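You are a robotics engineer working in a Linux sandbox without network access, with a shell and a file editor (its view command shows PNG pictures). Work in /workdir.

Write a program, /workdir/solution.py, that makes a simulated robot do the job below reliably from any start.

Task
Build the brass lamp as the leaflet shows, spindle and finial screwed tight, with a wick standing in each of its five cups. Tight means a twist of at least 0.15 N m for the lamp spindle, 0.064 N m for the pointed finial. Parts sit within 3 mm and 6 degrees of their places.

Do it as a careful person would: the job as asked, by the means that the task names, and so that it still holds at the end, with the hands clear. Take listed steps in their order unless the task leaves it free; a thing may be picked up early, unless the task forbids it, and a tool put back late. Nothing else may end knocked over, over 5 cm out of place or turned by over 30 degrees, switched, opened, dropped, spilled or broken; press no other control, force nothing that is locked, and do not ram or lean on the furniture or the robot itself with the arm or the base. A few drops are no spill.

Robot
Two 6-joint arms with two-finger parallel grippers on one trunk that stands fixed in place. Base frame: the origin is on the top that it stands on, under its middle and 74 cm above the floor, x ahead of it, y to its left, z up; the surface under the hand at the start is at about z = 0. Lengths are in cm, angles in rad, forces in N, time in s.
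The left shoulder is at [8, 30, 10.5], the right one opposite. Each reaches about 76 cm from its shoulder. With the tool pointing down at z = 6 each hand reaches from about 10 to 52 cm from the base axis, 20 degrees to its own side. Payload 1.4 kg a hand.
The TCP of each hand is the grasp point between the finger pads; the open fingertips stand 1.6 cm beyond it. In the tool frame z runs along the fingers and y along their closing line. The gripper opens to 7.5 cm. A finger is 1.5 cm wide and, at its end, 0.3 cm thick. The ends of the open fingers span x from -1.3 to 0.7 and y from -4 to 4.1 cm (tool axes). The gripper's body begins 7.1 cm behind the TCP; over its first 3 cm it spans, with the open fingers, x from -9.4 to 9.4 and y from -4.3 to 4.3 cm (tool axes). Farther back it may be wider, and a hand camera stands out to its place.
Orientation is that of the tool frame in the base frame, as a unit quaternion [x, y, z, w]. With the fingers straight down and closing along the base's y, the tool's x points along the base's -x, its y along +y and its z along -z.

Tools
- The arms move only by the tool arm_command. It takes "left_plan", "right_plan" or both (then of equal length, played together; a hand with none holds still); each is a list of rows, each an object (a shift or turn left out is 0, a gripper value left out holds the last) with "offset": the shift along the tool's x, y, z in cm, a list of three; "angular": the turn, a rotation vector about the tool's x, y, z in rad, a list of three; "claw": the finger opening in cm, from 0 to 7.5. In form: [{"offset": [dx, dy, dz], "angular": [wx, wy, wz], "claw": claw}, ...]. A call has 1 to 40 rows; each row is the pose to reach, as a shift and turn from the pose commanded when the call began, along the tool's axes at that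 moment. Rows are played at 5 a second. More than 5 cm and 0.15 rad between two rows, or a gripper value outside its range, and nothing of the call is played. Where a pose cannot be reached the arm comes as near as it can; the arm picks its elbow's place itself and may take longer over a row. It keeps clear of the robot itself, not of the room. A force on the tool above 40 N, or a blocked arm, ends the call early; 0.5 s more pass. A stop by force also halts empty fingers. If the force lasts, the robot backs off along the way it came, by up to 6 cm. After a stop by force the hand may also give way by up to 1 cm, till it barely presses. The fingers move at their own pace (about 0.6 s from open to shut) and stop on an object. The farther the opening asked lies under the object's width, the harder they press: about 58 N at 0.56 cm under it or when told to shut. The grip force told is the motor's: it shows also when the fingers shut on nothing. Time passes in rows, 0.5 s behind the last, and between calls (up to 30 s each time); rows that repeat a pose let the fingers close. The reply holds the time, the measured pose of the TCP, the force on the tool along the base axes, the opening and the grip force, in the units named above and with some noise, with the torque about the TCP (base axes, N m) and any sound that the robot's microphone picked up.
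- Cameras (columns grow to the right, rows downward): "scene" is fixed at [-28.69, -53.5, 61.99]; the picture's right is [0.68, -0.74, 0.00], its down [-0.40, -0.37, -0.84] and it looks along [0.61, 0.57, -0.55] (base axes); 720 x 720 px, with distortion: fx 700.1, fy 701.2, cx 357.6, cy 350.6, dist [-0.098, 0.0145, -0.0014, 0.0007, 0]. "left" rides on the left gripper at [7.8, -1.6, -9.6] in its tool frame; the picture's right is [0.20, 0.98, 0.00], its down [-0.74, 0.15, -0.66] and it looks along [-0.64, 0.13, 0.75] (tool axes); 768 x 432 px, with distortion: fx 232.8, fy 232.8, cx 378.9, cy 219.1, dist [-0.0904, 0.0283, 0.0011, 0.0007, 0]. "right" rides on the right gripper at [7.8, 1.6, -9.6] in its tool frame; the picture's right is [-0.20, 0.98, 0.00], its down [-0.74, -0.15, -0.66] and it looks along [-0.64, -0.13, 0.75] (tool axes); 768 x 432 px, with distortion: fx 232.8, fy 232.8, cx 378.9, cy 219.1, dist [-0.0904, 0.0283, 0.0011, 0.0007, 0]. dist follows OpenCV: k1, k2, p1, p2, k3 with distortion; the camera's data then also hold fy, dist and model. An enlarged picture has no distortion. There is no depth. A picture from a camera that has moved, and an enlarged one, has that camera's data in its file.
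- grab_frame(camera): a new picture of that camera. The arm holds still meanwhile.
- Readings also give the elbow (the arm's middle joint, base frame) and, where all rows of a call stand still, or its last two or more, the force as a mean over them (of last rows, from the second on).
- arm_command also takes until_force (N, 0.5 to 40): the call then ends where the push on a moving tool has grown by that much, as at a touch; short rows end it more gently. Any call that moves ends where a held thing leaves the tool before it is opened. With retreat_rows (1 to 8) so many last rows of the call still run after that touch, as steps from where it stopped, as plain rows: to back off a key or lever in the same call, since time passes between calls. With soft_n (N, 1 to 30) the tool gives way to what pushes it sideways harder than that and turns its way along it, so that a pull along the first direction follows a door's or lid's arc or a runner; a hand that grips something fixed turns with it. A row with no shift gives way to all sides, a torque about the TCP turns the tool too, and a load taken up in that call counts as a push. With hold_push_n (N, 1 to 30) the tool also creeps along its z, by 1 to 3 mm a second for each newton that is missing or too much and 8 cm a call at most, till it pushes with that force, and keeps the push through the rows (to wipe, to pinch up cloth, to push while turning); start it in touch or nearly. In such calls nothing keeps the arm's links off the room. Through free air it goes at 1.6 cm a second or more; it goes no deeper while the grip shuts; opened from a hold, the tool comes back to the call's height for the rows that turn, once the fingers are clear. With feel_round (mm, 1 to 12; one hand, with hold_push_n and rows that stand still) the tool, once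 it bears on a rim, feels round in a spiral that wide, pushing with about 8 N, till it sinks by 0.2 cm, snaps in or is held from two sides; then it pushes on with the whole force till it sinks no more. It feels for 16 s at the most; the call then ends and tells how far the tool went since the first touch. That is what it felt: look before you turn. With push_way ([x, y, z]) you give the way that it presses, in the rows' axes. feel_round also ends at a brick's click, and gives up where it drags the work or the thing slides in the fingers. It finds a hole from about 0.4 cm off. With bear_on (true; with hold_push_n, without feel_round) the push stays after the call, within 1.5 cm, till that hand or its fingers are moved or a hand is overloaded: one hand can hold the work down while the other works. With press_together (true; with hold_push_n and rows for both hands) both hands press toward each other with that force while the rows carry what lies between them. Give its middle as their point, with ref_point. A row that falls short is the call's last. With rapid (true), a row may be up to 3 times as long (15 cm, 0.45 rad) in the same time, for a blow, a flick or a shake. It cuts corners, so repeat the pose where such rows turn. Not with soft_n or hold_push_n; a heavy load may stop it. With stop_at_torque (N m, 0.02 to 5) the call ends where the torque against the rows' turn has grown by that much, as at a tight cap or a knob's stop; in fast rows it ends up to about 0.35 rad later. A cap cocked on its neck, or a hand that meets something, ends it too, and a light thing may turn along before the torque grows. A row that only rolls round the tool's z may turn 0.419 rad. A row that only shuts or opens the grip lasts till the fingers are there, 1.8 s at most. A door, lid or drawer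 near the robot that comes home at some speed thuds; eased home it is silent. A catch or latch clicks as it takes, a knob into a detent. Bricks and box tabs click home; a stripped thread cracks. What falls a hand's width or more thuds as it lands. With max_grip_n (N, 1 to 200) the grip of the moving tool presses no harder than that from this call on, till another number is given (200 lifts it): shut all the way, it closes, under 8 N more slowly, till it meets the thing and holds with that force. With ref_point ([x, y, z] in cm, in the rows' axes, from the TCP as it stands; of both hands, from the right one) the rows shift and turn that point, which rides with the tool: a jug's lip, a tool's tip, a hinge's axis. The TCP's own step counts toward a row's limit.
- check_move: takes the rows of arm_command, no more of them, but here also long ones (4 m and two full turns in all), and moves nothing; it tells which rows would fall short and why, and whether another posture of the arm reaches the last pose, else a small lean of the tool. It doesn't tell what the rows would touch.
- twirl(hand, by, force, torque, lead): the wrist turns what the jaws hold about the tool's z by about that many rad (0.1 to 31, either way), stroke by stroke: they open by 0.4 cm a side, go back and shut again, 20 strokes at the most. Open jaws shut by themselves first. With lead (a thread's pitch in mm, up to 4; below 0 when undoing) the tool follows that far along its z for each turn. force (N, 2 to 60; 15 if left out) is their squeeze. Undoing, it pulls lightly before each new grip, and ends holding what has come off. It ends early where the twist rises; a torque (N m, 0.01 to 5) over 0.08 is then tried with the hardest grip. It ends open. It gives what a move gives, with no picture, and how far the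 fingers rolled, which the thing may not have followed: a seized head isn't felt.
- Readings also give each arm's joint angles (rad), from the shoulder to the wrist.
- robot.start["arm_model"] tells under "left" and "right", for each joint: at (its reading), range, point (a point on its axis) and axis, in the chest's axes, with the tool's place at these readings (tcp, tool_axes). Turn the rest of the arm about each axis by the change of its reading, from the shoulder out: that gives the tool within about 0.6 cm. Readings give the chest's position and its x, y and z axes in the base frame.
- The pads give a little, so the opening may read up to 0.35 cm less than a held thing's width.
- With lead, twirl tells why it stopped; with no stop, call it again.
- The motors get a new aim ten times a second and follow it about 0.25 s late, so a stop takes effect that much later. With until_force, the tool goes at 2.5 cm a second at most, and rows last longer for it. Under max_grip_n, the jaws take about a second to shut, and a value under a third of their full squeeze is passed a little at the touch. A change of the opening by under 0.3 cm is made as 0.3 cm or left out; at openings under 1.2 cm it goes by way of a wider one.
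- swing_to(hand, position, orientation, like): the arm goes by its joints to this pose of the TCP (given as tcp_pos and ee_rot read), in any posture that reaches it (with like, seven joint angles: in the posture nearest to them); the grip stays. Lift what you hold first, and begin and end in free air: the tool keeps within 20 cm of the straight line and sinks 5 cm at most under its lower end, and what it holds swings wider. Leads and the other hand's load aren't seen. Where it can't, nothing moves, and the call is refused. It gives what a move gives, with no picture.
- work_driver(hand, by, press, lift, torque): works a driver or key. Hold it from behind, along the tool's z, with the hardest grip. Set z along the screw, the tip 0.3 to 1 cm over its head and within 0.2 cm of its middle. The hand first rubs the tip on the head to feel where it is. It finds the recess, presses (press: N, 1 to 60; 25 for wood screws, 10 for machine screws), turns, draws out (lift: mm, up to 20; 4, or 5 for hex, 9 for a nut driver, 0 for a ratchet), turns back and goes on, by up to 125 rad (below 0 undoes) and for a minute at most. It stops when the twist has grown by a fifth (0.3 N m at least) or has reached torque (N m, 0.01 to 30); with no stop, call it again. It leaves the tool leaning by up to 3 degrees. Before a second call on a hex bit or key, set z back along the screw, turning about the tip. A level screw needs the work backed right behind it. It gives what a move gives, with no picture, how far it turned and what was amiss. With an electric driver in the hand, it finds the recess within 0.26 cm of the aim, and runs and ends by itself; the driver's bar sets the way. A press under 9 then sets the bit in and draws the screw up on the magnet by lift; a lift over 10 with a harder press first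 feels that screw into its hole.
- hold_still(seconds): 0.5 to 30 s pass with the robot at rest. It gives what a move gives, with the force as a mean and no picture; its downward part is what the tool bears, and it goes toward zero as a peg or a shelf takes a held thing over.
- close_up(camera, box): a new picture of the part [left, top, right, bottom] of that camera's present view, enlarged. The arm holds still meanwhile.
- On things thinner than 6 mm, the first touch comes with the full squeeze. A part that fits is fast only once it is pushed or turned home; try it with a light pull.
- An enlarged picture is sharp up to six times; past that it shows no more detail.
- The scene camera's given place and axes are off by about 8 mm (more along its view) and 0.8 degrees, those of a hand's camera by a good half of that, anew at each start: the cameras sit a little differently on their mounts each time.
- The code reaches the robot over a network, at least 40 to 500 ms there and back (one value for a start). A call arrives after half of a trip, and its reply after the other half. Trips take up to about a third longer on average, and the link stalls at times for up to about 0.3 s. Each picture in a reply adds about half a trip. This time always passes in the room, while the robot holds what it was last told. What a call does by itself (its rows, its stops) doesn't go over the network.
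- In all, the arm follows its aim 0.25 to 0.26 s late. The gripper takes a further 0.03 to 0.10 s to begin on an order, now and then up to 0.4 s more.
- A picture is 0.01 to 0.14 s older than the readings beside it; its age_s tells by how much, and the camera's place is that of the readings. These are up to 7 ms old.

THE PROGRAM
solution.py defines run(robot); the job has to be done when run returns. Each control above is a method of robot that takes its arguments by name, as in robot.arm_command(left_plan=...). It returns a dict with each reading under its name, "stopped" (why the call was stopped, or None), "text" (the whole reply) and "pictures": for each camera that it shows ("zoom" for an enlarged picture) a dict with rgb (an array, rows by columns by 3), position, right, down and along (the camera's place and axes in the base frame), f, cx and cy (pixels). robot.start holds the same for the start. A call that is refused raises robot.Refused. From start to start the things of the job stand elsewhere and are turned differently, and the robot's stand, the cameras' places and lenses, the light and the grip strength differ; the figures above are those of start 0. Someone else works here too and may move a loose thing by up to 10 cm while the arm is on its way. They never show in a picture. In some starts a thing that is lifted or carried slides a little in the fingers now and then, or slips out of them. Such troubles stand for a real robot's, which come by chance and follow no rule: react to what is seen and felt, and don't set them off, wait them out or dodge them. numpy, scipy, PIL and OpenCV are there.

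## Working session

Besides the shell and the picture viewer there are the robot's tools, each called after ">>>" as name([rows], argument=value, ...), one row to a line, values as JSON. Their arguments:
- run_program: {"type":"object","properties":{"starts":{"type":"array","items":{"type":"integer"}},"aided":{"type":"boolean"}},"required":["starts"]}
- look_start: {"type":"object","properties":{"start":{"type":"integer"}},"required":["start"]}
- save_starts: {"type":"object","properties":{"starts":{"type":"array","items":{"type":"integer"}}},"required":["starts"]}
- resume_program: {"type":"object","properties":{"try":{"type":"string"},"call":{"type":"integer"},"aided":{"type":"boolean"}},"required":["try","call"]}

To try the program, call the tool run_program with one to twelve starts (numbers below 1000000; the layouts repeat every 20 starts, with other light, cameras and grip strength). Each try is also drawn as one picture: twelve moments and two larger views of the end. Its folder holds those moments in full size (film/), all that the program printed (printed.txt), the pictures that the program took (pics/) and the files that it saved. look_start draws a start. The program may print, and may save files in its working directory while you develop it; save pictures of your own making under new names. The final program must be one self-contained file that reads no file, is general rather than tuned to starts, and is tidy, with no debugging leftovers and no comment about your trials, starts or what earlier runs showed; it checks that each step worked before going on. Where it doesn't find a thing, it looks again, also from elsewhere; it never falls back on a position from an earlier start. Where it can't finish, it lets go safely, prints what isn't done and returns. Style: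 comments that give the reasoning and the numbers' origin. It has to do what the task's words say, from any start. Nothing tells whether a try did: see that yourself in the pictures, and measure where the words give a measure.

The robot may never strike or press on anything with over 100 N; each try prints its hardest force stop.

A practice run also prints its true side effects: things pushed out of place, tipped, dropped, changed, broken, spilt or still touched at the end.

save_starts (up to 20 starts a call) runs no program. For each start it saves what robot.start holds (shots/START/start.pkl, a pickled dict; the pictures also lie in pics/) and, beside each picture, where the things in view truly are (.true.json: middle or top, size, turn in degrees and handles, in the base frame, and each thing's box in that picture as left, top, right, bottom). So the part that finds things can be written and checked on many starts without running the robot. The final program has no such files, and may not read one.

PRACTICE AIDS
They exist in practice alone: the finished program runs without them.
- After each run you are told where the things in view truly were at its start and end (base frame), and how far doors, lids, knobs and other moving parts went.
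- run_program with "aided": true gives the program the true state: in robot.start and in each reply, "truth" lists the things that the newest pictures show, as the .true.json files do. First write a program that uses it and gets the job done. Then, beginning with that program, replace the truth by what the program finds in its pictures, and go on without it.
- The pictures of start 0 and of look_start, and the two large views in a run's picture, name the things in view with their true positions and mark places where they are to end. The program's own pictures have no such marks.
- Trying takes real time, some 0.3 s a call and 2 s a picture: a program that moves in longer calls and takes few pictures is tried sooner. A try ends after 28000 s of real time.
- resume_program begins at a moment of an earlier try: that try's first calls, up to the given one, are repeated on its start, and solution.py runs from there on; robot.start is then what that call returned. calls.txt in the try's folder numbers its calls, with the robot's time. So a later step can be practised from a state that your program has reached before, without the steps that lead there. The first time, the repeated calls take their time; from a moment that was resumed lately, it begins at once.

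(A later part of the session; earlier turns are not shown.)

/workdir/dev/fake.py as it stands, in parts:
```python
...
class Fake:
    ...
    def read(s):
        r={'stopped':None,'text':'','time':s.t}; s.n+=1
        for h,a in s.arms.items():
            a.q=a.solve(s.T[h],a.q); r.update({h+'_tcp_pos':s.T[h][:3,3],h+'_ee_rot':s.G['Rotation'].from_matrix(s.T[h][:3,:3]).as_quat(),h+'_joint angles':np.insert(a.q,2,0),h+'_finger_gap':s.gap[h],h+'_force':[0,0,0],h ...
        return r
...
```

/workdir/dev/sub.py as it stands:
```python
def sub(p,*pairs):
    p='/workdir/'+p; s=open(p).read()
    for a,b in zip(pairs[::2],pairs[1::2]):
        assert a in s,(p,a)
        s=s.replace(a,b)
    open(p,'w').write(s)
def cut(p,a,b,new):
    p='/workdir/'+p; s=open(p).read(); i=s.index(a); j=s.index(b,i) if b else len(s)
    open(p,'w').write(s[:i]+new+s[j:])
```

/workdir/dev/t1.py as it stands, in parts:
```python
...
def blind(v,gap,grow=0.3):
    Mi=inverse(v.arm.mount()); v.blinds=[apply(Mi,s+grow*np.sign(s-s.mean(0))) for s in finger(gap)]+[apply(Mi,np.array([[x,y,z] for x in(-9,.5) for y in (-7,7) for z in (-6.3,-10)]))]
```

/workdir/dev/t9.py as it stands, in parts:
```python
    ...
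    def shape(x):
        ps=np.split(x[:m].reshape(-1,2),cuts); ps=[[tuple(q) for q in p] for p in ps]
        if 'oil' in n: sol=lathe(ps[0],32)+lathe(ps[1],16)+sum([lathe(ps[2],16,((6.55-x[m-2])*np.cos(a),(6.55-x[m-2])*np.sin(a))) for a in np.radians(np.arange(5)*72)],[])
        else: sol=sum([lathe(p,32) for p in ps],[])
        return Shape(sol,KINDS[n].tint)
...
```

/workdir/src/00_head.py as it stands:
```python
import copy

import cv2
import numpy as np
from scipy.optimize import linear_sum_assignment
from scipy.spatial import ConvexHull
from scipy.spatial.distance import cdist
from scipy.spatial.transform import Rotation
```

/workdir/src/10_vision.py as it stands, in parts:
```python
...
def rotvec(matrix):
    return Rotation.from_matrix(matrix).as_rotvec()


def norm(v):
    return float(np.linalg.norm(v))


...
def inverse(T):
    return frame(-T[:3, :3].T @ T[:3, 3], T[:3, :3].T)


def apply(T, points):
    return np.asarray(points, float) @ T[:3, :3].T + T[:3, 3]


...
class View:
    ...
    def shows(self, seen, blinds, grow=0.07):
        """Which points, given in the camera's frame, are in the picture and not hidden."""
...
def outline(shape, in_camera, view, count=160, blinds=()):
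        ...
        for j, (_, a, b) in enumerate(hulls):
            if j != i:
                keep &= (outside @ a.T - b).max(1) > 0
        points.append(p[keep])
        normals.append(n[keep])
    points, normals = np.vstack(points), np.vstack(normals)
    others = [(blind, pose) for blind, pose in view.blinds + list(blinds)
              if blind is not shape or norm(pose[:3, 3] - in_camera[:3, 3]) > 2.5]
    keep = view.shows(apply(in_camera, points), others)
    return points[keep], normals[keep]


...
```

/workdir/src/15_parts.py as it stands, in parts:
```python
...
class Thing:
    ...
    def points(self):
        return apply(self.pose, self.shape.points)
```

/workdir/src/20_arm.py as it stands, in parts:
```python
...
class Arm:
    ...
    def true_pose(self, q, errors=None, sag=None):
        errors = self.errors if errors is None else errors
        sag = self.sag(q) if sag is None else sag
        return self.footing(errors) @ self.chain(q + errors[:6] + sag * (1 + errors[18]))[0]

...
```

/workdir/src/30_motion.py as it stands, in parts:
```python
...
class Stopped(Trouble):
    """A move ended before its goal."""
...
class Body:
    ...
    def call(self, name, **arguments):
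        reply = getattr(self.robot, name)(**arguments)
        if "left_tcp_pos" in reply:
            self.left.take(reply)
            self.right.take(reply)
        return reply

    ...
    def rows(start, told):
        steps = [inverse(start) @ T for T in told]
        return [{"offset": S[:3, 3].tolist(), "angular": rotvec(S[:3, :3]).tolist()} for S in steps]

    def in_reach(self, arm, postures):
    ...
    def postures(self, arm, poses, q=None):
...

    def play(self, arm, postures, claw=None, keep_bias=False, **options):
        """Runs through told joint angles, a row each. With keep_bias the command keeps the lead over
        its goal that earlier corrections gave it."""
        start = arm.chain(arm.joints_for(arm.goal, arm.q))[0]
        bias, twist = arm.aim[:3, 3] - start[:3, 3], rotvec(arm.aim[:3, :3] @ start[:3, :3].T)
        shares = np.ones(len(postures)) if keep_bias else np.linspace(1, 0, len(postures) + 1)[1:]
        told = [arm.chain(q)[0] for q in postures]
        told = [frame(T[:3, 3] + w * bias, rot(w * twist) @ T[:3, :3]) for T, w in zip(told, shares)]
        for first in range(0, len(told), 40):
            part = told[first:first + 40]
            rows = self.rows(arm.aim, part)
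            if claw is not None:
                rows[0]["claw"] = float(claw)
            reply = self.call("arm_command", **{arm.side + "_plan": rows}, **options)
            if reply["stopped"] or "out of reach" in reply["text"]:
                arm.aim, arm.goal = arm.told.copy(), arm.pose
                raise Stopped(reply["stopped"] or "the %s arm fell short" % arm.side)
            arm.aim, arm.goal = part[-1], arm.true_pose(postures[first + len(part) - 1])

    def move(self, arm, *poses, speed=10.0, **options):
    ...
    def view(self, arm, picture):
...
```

```bash
cd /workdir; sed -n 9,32p runs/010_start3/printed.txt | cut -c1-200; echo; sed -n 9,38p runs/011_start3/printed.txt | cut -c1-190; echo; sed -n 7,26p runs/012_start3/printed.txt | cut -c1-190; sed -n 34,48p runs/012_start3/printed.txt | cut -c1-190
```

```text
grasp lamp spindle [12.356 38.   ]
place lamp spindle [ 0.281  0.015 -0.017  0.055] [0.758]
place lamp spindle [-0.234  0.113 -0.105 -0.005] [0.6]
shut 2.43
hold lamp spindle [-0.142  0.042 -0.124  0.     0.035 -0.     0.015] [0.643]
aim [ 0.059  0.006 -0.06   0.005  0.006 -0.005 -0.056  0.121  0.002 -0.079  0.125 -0.048] [0.769 0.949 0.572 0.659] [ 81 118  59 144]
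down 0.0 25 z 18.49 [-0.022  0.041  0.089] [2.6 0.1 0.6] [-0.01  0.03  0.01] 2.43 [([33.5, 1.9, 20.6], -171.0, 3)] [([33.3, 1.9, 9.2], 36.0, 0)] []
down -0.2 26 z 18.20 [-0.03  -0.085 -0.008] [2.3 1.6 0.9] [0.   0.03 0.02] 2.43 [([33.4, 1.8, 20.3], -171.0, 3)] [([33.3, 1.9, 9.2], 36.0, 0)] []
down -0.4 27 z 18.00 [ 0.01  -0.047 -0.005] [1.7 0.9 0.7] [-0.06  0.01  0.02] 2.43 [([33.4, 1.9, 20.1], -171.0, 3)] [([33.3, 1.9, 9.2], 36.0, 0)] []
down -0.6 28 z 17.83 [-0.039 -0.069  0.02 ] [2.5 0.  2.4] [-0.09  0.08  0.04] 2.44 [([33.3, 1.9, 19.9], -170.0, 0)] [([33.3, 1.9, 9.2], 36.0, 0)] []
down -0.8 29 z 17.78 [-0.08   0.002  0.177] [ 1.1 -0.3  4.4] [-0.12  0.09 -0.01] 2.43 [([33.3, 1.9, 19.9], -170.0, 0)] [([33.3, 1.9, 9.2], 36.0, 0)] []
down -1.0 30 z 17.73 [-0.092  0.041  0.314] [ 0.8 -2.   8.1] [-0.15 -0.14 -0.03] 2.43 [([33.3, 1.9, 19.9], -170.0, 0)] [([33.3, 1.9, 9.2], 36.0, 0)] []
mid 32 z 17.72 [-0.005  0.047  0.031] [-2.9 -3.4  4.3] [-0.16 -0.1   0.1 ] 2.43 [([33.3, 1.9, 19.9], 134.0, 0)] [([33.3, 1.9, 9.2], 36.0, 0)] []
end 33 z 17.69 [0.022 0.05  0.059] [-1.9 -2.7  1. ] [-0.18  0.21  0.06] 2.43 [([33.3, 1.9, 19.9], 77.0, 0)] [([33.3, 1.9, 9.2], 36.0, 0)] []
HOLD [[-0.7588, -0.0461, -0.6497, 0.6701], [-0.0676, 0.9977, 0.0081, 0.0424], [0.6478, 0.0501, -0.7601, 1.6907], [0.0, 0.0, 0.0, 1.0]] [33.244  2.021 18.402] 1.863280849591527 -0.13671915040847338 -0.
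open 35 z 17.70 [0.086 0.174 0.066] [-0.78 -2.34 -0.84] [-0.03  0.04  0.01] 3.73 [([33.3, 1.9, 19.9], 77.0, 0)] [([33.3, 1.9, 9.2], 36.0, 0)] []
shut 40 z 17.43 [-0.112 -0.013 -0.296] [2.32 1.31 0.92] [ 0.05 -0.04  0.01] 2.48 [([33.3, 1.9, 19.9], 78.0, 0)] [([33.3, 1.9, 9.2], 36.0, 0)] []
turned 41 z 17.43 [-0.045  0.042 -0.266] [ 2.  -2.1 -0.5] [-0.13  0.08  0.09] 2.48 [([33.3, 1.9, 19.8], -35.0, 0)] [([33.3, 1.9, 9.2], 36.0, 0)] []
open 42 z 17.59 [-0.071  0.164 -0.107] [ 0.61 -0.81 -2.43] [ 0.02  0.03 -0.02] 3.67 [([33.3, 1.9, 19.8], -36.0, 0)] [([33.3, 1.9, 9.2], 36.0, 0)] []
shut 47 z 17.75 [-0.045  0.082  0.063] [-1.73 -0.17 -0.19] [ 0.09 -0.06 -0.03] 2.46 [([33.3, 1.9, 19.8], -36.0, 0)] [([33.3, 1.9, 9.2], 36.0, 0)] []
turned 48 z 17.71 [0.147 0.011 0.064] [ 1.1 -3.7 -0.6] [-0.06  0.07  0.06] 2.44 [([33.3, 1.9, 19.8], -148.0, 0)] [([33.3, 1.9, 9.2], 36.0, 0)] []
open 49 z 17.74 [0.023 0.104 0.091] [ 1.    0.4  -0.79] [-0.05 -0.01  0.01] 3.65 [([33.3, 1.9, 19.8], -148.0, 0)] [([33.3, 1.9, 9.2], 36.0, 0)] []
shut 53 z 17.53 [ 0.039 -0.083 -0.112] [-0.9  -0.26  0.29] [ 0.06 -0.08  0.  ] 2.44 [([33.3, 1.9, 19.8], -148.0, 0)] [([33.3, 1.9, 9.2], 36.0, 0)] []
turned 54 z 17.52 [-0.01   0.002 -0.088] [2.2 1.  0.6] [-0.14  0.08  0.06] 2.43 [([33.3, 1.9, 19.7], 99.0, 0)] [([33.3, 1.9, 9.2], 36.0, 0)] []

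turned 6 N 50 [-0.14  0.04  0.  ] [ 0.9 -1.7  0. ] [-0.05  0.03  0.04] 2.46 6.7 ([33.3, 1.9, 19.2], -15.0) [-31.0] [-150.0] [([33.3, 1.9, 9.2], 36.0, 0)] []
turned 6 N 59 [-0.14  0.05  0.  ] [-0.8 -3.4 -0.3] [0.04 0.   0.04] 2.5 6.9 ([33.3, 1.9, 19.2], -123.0) [-31.0] [-150.0] [([33.3, 1.9, 9.2], 36.0, 0)] []
  part 64 [-0.14  0.09  0.01] [1.2 1.3 2.4] [-0.04 -0.04  0.05] 2.44 5.7 ([33.3, 1.9, 19.2], -148.0) [-31.0] [-150.0] [([33.3, 1.9, 9.2], 36.0, 0)] []
  part 65 [-0.1   0.04 -0.05] [1.4 1.3 1.1] [-0.06 -0.05  0.11] 2.5 8.0 ([33.3, 1.9, 19.1], -160.0) [-31.0] [-150.0] [([33.3, 1.9, 9.2], 36.0, 0)] []
turned 6 N 66 [-0.07  0.01  0.04] [-0.8 -2.9 -0.2] [0.04 0.08 0.08] 2.48 7.5 ([33.3, 1.9, 19.1], -163.0) [-31.0] [-150.0] [([33.3, 1.9, 9.2], 36.0, 0)] []
   open ([33.3, 1.9, 19.1], -163.0)
  part 72 [-0.14  0.18 -0.17] [2.6 1.9 1.9] [ 0.05 -0.1   0.1 ] 2.5 6.2 ([33.3, 1.9, 19.1], -163.0) [-32.0] [-150.0] [([33.3, 1.9, 9.2], 36.0, 0)] []
  part 73 [-0.13  0.06 -0.16] [0.9 1.7 1.2] [-0.06 -0.03  0.14] 2.5 6.5 ([33.3, 1.9, 19.1], -163.0) [-32.0] [-150.0] [([33.3, 1.9, 9.2], 36.0, 0)] []
turned 6 N 74 [0.09 0.03 0.03] [ 1.4 -2.8 -1.7] [0.02 0.05 0.05] 2.48 5.8 ([33.3, 1.9, 19.1], -164.0) [-32.0] [-150.0] [([33.3, 1.9, 9.2], 36.0, 0)] []
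   open ([33.3, 1.9, 19.1], -164.0)
  part 81 [-0.15  0.12 -0.11] [1.5 0.5 2.2] [ 0.03 -0.08  0.09] 2.5 7.1 ([33.3, 1.9, 19.1], -164.0) [-32.0] [-150.0] [([33.3, 1.9, 9.2], 36.0, 0)] []
  part 82 [-0.11  0.06 -0.12] [0.7 1.6 1.1] [-0.01 -0.03  0.12] 2.48 6.5 ([33.3, 1.9, 19.1], -164.0) [-32.0] [-151.0] [([33.3, 1.9, 9.2], 36.0, 0)] []
turned 8 N 83 [ 0.03 -0.   -0.02] [ 0.5 -2.  -0.2] [0.03 0.   0.12] 2.47 5.9 ([33.3, 1.9, 19.1], -164.0) [-32.0] [-151.0] [([33.3, 1.9, 9.2], 36.0, 0)] []
   open ([33.3, 1.9, 19.1], -164.0)
  part 88 [-0.14  0.14  0.04] [1.3 0.6 2.5] [0.   0.06 0.09] 2.46 10.3 ([33.3, 1.9, 19.1], -169.0) [-33.0] [-151.0] [([33.3, 1.9, 9.2], 36.0, 0)] []
  part 89 [0.03 0.22 0.06] [3.7 2.6 1.1] [0.   0.03 0.09] 2.44 9.2 ([33.3, 1.9, 19.1], -171.0) [-33.0] [-151.0] [([33.3, 1.9, 9.2], 36.0, 0)] []
turned 10 N 90 [0.02 0.05 0.09] [ 1.4 -2.4 -0.3] [-0.02  0.04  0.09] 2.43 8.2 ([33.3, 1.9, 19.1], -171.0) [-34.0] [-152.0] [([33.3, 1.9, 9.2], 36.0, 0)] []
   open ([33.3, 1.9, 19.1], -171.0)
  part 95 [-0.01  0.27 -0.01] [2.3 1.9 0.8] [ 0.02 -0.09  0.11] 2.44 14.3 ([33.3, 1.9, 19.1], -178.0) [-34.0] [-152.0] [([33.3, 1.9, 9.2], 36.0, 0)] []
  part 96 [-0.1   0.1  -0.01] [3.7 0.9 0. ] [0.03 0.11 0.19] 2.46 14.9 ([33.3, 1.9, 19.1], -179.0) [-34.0] [-152.0] [([33.3, 1.9, 9.2], 36.0, 0)] []
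turned 14 N 97 [-0.14  0.02 -0.  ] [-0.1 -2.7  0.2] [0.06 0.03 0.23] 2.47 15.8 ([33.3, 1.9, 19.1], 178.0) [-35.0] [-153.0] [([33.3, 1.9, 9.2], 36.0, 0)] []
   open ([33.3, 1.9, 19.1], 178.0)
  part 102 [-0.06  0.24  0.02] [1.3 1.1 0.8] [ 0.02 -0.01  0.2 ] 2.46 17.5 ([33.3, 1.9, 19.1], 178.0) [-35.0] [-153.0] [([33.3, 1.9, 9.2], 36.0, 0)] []
  part 103 [-0.1   0.07 -0.  ] [2.4 1.1 0.6] [-0.03  0.03  0.21] 2.46 17.5 ([33.3, 1.9, 19.1], 177.0) [-36.0] [-154.0] [([33.3, 1.9, 9.2], 36.0, 0)] []
turned 20 N 104 [-0.09 -0.02 -0.01] [-0.5 -2.3  0.6] [-0.06 -0.01  0.23] 2.47 18.9 ([33.3, 1.9, 19.1], 175.0) [-37.0] [-155.0] [([33.3, 1.9, 9.2], 36.0, 0)] []
   open ([33.3, 1.9, 19.1], 175.0)
  part 110 [-0.15  0.03  0.05] [ 2.2 -0.6  3.2] [-0.02 -0.04  0.34] 2.46 28.7 ([33.3, 1.9, 19.1], 167.0) [-38.0] [-155.0] [([33.3, 1.9, 9.2], 36.0, 0)] []
  part 111 [-0.01  0.13  0.05] [3.4 1.  1.1] [-0.04  0.1   0.31] 2.44 27.0 ([33.3, 1.9, 19.1], 166.0) [-39.0] [-156.0] [([33.3, 1.9, 9.2], 36.0, 0)] []
turned 30 N 112 [0.08 0.02 0.03] [ 1.9 -3.7 -0.2] [0.06 0.14 0.32] 2.43 26.7 ([33.3, 1.9, 19.1], 163.0) [-40.0] [-157.0] [([33.3, 1.9, 9.2], 36.0, 0)] []
   open ([33.3, 1.9, 19.1], 163.0)

grasp pointed finial [28.847 46.   ]
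place pointed finial [ 0.064  0.053  0.037 -0.003] [1.]
place pointed finial [ 0.008  0.081 -0.014 -0.001] [0.96]
shut 2.42
hold pointed finial [ 0.105  0.082 -0.118 -0.001  0.031  0.001  0.011] [0.941]
aim [-0.041 -0.007  0.059 -0.001 -0.003  0.001 -0.025  0.131  0.026 -0.065  0.186  0.012] [0.97  0.86  0.712 0.809] [101  90  74  89]
down 0.0 26 [-0.15  0.06 -0.1 ] [1.6 1.3 0.5] 0.01 [(21.1, 169.0, 1)] [163.0] [36.0] []
down -0.2 27 [-0.1  -0.06 -0.02] [2.3 0.4 1.1] 0.04 [(21.0, 169.0, 0)] [163.0] [36.0] []
down -0.4 28 [-0.23  0.05  0.13] [ 1.7 -0.6  3.5] 0.06 [(21.0, 169.0, 0)] [163.0] [36.0] []
down -0.6 29 [-0.04 -0.06  0.24] [-4.1 -3.3  1.7] -0.05 [(21.0, 169.0, 0)] [163.0] [36.0] []
down -0.8 30 [-0.19  0.09  0.4 ] [-0.3 -3.4  8.3] -0.03 [(21.0, 169.0, 0)] [163.0] [36.0] []
end 32 [ 0.2  -0.08 -0.01] [-4.3 -3.3  2.6] 0.03 [(21.0, 67.0, 0)] [163.0] [36.0] []
turned 6 37 [-0.06 -0.01 -0.  ] [ 1.6 -2.8  0.2] 0.05 [(21.0, -33.0, 0)] [163.0] [36.0] []
turned 6 43 [-0.03  0.   -0.01] [ 1.9 -3.1 -0.2] 0.04 [(20.9, -137.0, 0)] [163.0] [36.0] []
turned 6 49 [-0.02  0.01 -0.12] [ 1.6 -3.1 -0.4] 0.02 [(20.9, 118.0, 0)] [163.0] [36.0] []
turned 6 55 [-0.13 -0.01 -0.12] [ 1.1 -2.5 -0.4] 0.03 [(20.9, 10.0, 0)] [163.0] [36.0] []
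turned 6 60 [-0.15 -0.01 -0.05] [ 1.8 -1.4 -0.4] 0.03 [(20.8, -96.0, 0)] [163.0] [36.0] []
turned 6 66 [-0.07 -0.02 -0.07] [ 0.3 -2.9 -0.4] 0.05 [(20.8, 160.0, 0)] [163.0] [36.0] []
turned 6 72 [-0.1  -0.01 -0.06] [ 0.5 -2.5  0.5] 0.06 [(20.8, 53.0, 0)] [163.0] [36.0] []
turned 6 78 [-0.01 -0.    0.  ] [ 1.1 -3.5  0. ] 0.04 [(20.7, -53.0, 0)] [163.0] [36.0] []
turned 6 116 [-0.08  0.02 -0.18] [ 1.5 -2.9 -0.4] 0.03 [(20.5, -166.0, 0)] [163.0] [36.0] []
turned 6 121 [-0.07  0.    0.02] [ 1.4 -3.3  0.1] 0.04 [(20.5, 88.0, 0)] [163.0] [36.0] []
turned 6 127 [-0.13  0.01 -0.25] [ 1.6 -2.5 -1. ] 0.05 [(20.5, -18.0, 0)] [163.0] [36.0] []
turned 6 132 [-0.14 -0.01 -0.01] [ 1.1 -1.9  0.2] -0.01 [(20.4, -124.0, 0)] [163.0] [36.0] []
turned 6 137 [0.08 0.01 0.07] [ 2.6 -2.7 -0.7] 0.05 [(20.4, 176.0, 0)] [163.0] [36.0] []
turned 6 142 [0.08 0.   0.12] [ 1.9 -2.6 -3.5] 0.05 [(20.4, 174.0, 0)] [163.0] [36.0] []
turned 8 151 [ 0.18 -0.02  0.08] [ 1.8 -2.5 -3.2] 0.08 [(20.4, 172.0, 0)] [163.0] [36.0] []
turned 10 156 [ 0.05 -0.    0.06] [ 2.4 -1.6  0.8] 0.13 [(20.4, 169.0, 0)] [163.0] [36.0] []
turned 14 162 [ 0.22 -0.01  0.07] [ 2.4 -3.2  0.7] 0.13 [(20.4, 169.0, 0)] [162.0] [36.0] []
turned 14 168 [ 0.35 -0.01  0.27] [ 2.4 -3.8 -2.7] 0.11 [(20.4, 168.0, 0)] [162.0] [36.0] []
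turned 20 173 [ 0.37 -0.05  0.29] [ 3.1 -2.6 -3.2] 0.17 [(20.4, 167.0, 0)] [161.0] [36.0] []
turned 30 178 [-0.1  -0.47  0.  ] [ 3.  -4.1  0.6] 0.3 [(20.4, 151.0, 0)] [144.0] [21.0] []
turned 45 184 [ 0.73  0.26 -0.25] [-1.7 -0.5  0.9] 0.19 [(20.4, 136.0, 0)] [129.0] [10.0] []
STOP 189 arm_command stopped in row 2 (right hand): the held thing left the tool; the commanded pose is now the measured one
turned 58 190 [ 0.21 -1.32 -0.38] [-1.4 -5.  -0.9] 0.08 [(20.4, 136.0, 0)] [129.0] [10.0] []
```

```bash
cd /workdir; cp -r src /tmp/src_bak1; python3 - <<'E'
exec(open('dev/sub.py').read())
# brass before brass has no edge
sub('src/10_vision.py','''    keep = view.shows(apply(in_camera, points), others)
    return points[keep], normals[keep]''','''    # No edge is to be found before a thing of the same colour either, so those rays are drawn out.
    alike = [(blind, pose) for blind, pose in others if shape.tint is not None and np.array_equal(blind.tint, shape.tint)]
    seen = apply(in_camera, points)
    keep = view.shows(seen, [pair for pair in others if not any(pair is same for same in alike)])
    keep[keep] = view.shows(3 * seen[keep], alike)
    return points[keep], normals[keep]''')
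sub('src/30_motion.py','''        steps = [inverse(start) @ T for T in told]
        return [{"offset": S[:3, 3].tolist(), "angular": rotvec(S[:3, :3]).tolist()} for S in steps]
''','''        rows, last = [], np.zeros(3)
        for T in told:
            step = inverse(start) @ T
            turn = rotvec(step[:3, :3])
            if norm(turn - last) > 4.0:  # past half a turn the vector has jumped to the other way round
                turn *= 1 - 2 * np.pi / max(norm(turn), 1e-9)
            rows.append({"offset": step[:3, 3].tolist(), "angular": turn.tolist()})
            last = turn
        return rows
''','''        for first in range(0, len(told), 40):
            part = told[first:first + 40]
            rows = self.rows(arm.aim, part)
            if claw is not None:
                rows[0]["claw"] = float(claw)
            reply = self.call("arm_command", **{arm.side + "_plan": rows}, **options)
            if reply["stopped"] or "out of reach" in reply["text"]:
                arm.aim, arm.goal = arm.told.copy(), arm.pose
                raise Stopped(reply["stopped"] or "the %s arm fell short" % arm.side)
            arm.aim, arm.goal = part[-1], arm.true_pose(postures[first + len(part) - 1])
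''','''        done = 0
        while done < len(told):
            rows = self.rows(arm.aim, told[done:done + 40])
            rows = list(itertools.takewhile(lambda row: norm(row["angular"]) < 2.8, rows))
            reply = self.call("arm_command", **{arm.side + "_plan": rows}, **options)
            if reply["stopped"] or "out of reach" in reply["text"]:
                arm.aim, arm.goal = arm.told.copy(), arm.pose
                raise Stopped(reply["stopped"] or "the %s arm fell short" % arm.side)
            done += len(rows)
            arm.aim, arm.goal = told[done - 1], arm.true_pose(postures[done - 1])
''','def play(self, arm, postures, claw=None, keep_bias=False, **options):','def play(self, arm, postures, keep_bias=False, **options):')
sub('src/00_head.py','import copy\n','import copy\nimport itertools\n')
E
grep -h "out of reach\|fall short" -r runs/014_start6/calls.txt | head -3; python3 - <<'E'
import pickle,collections,re,glob
c=collections.Counter()
for f in glob.glob('/workdir/runs/0*/log.pkl'):
    for l in pickle.load(open(f,'rb')):
        for line in l[2]['text'].split('\n'):
            k=re.sub(r'[-\d.]+','#',line)[:150]
            if not re.match(r'(left|right)_|time|chest|stops so|.*joints allow',k): c[(l[0],k)]+=1
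for k,v in c.most_common(25): print(v,k)
E
cat runs/014_start6/printed.txt | tail -5 | cut -c1-200
```

```text
448 ('check_move', 'every row is in reach')
417 ('grab_frame', 'taken')
340 ('close_up', '# times; it has an f, cx and cy of its own')
51 ('check_move', 'left hand would fall short: row # (row #: joint # at its end (# is at the shoulder); short by # cm and # rad; another posture of the arm reaches the l')
28 ('check_move', 'right hand would fall short: row #, #, #, #, #, # (row #: joint # at its end (# is at the shoulder); short by # cm and # rad; another posture of the a')
24 ('check_move', 'right hand would fall short: row #, #, #, #, #, #, # (row #: joint # at its end (# is at the shoulder); short by # cm and # rad; another posture of th')
19 ('check_move', 'left hand would fall short: row #, #, #, #, #, # (row #: joint # at its end (# is at the shoulder); short by # cm and # rad; another posture of the ar')
18 ('arm_command', 'left hand out of reach, approached as far as the arm can: row # (row #: joint # at its end (# is at the shoulder); short by # cm and # rad)')
17 ('check_move', 'left hand would fall short: row #, #, #, #, # (row #: joint # at its end (# is at the shoulder); short by # cm and # rad; another posture of the arm r')
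16 ('check_move', 'right hand would fall short: row #, #, # (row #: joint # at its end (# is at the shoulder); short by # cm and # rad; another posture of the arm reache')
13 ('check_move', "left hand would fall short: row # (row #: the arm would meet the robot's body; short by # cm and # rad; no clear posture reaches the last pose from he")
13 ('check_move', 'right hand would fall short: row # (row #: joint #, # at its end (# is at the shoulder); short by # cm and # rad; another posture of the arm reaches t')
11 ('check_move', 'left hand would fall short: row #, #, #, #, #, #, #, # (row #: joint # at its end (# is at the shoulder); short by # cm and # rad; another posture of ')
10 ('check_move', 'right hand would fall short: row #, #, #, #, #, #, #, # (row #: joint # at its end (# is at the shoulder); short by # cm and # rad; another posture of')
10 ('check_move', 'right hand would fall short: row #, #, #, #, #, #, #, # (row #: joint #, # at its end (# is at the shoulder); short by # cm and # rad; another posture')
10 ('check_move', 'left hand would fall short: row #, # (row #: joint # at its end (# is at the shoulder); short by # cm and # rad; another posture of the arm reaches th')
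10 ('check_move', 'right hand would fall short: row #, # (row #: joint # at its end (# is at the shoulder); short by # cm and # rad; another posture of the arm reaches t')
7 ('check_move', 'right hand would fall short: row #, #, #, #, #, #, #, #, #, #, # (row #: joint # at its end (# is at the shoulder); short by # cm and # rad; another p')
7 ('check_move', 'right hand would fall short: row #, #, #, #, # (row #: joint # at its end (# is at the shoulder); short by # cm and # rad; another posture of the arm ')
6 ('check_move', 'right hand would fall short: row # (row #: joint # at its end (# is at the shoulder); short by # cm and # rad; another posture of the arm reaches the ')
5 ('check_move', 'left hand would fall short: row #, #, #, #, #, #, #, # (row #: joint #, # at its end (# is at the shoulder); short by # cm and # rad; another posture ')
5 ('check_move', 'left hand would fall short: row #, #, #, #, #, # (row #: joint #, # at its end (# is at the shoulder); short by # cm and # rad; another posture of the')
5 ('check_move', 'right hand would fall short: row #, #, #, #, #, #, #, #, #, #, # (row #: joint #, # at its end (# is at the shoulder); short by # cm and # rad; anothe')
5 ('check_move', "right hand would fall short: row # (row #: the arm would meet the robot's body; short by # cm and # rad; another posture of the arm reaches the last p")
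5 ('check_move', 'right hand would fall short: row #, #, #, #, # (row #: joint #, # at its end (# is at the shoulder); short by # cm and # rad; another posture of the a')
place vase piece [-0.053 -0.074  0.086  0.003] [0.88]
place fluted ball [-0.04   0.128 -0.229 -0.048] [0.631]
place five-cup oil dish [ 0.027  0.066 -0.03   0.   ] [0.895]
place lamp spindle [-0.109  0.104  0.024 -0.045] [0.976]
place ghee wick [-0.004 -0.1   -0.136 -0.052] [0.776]
```

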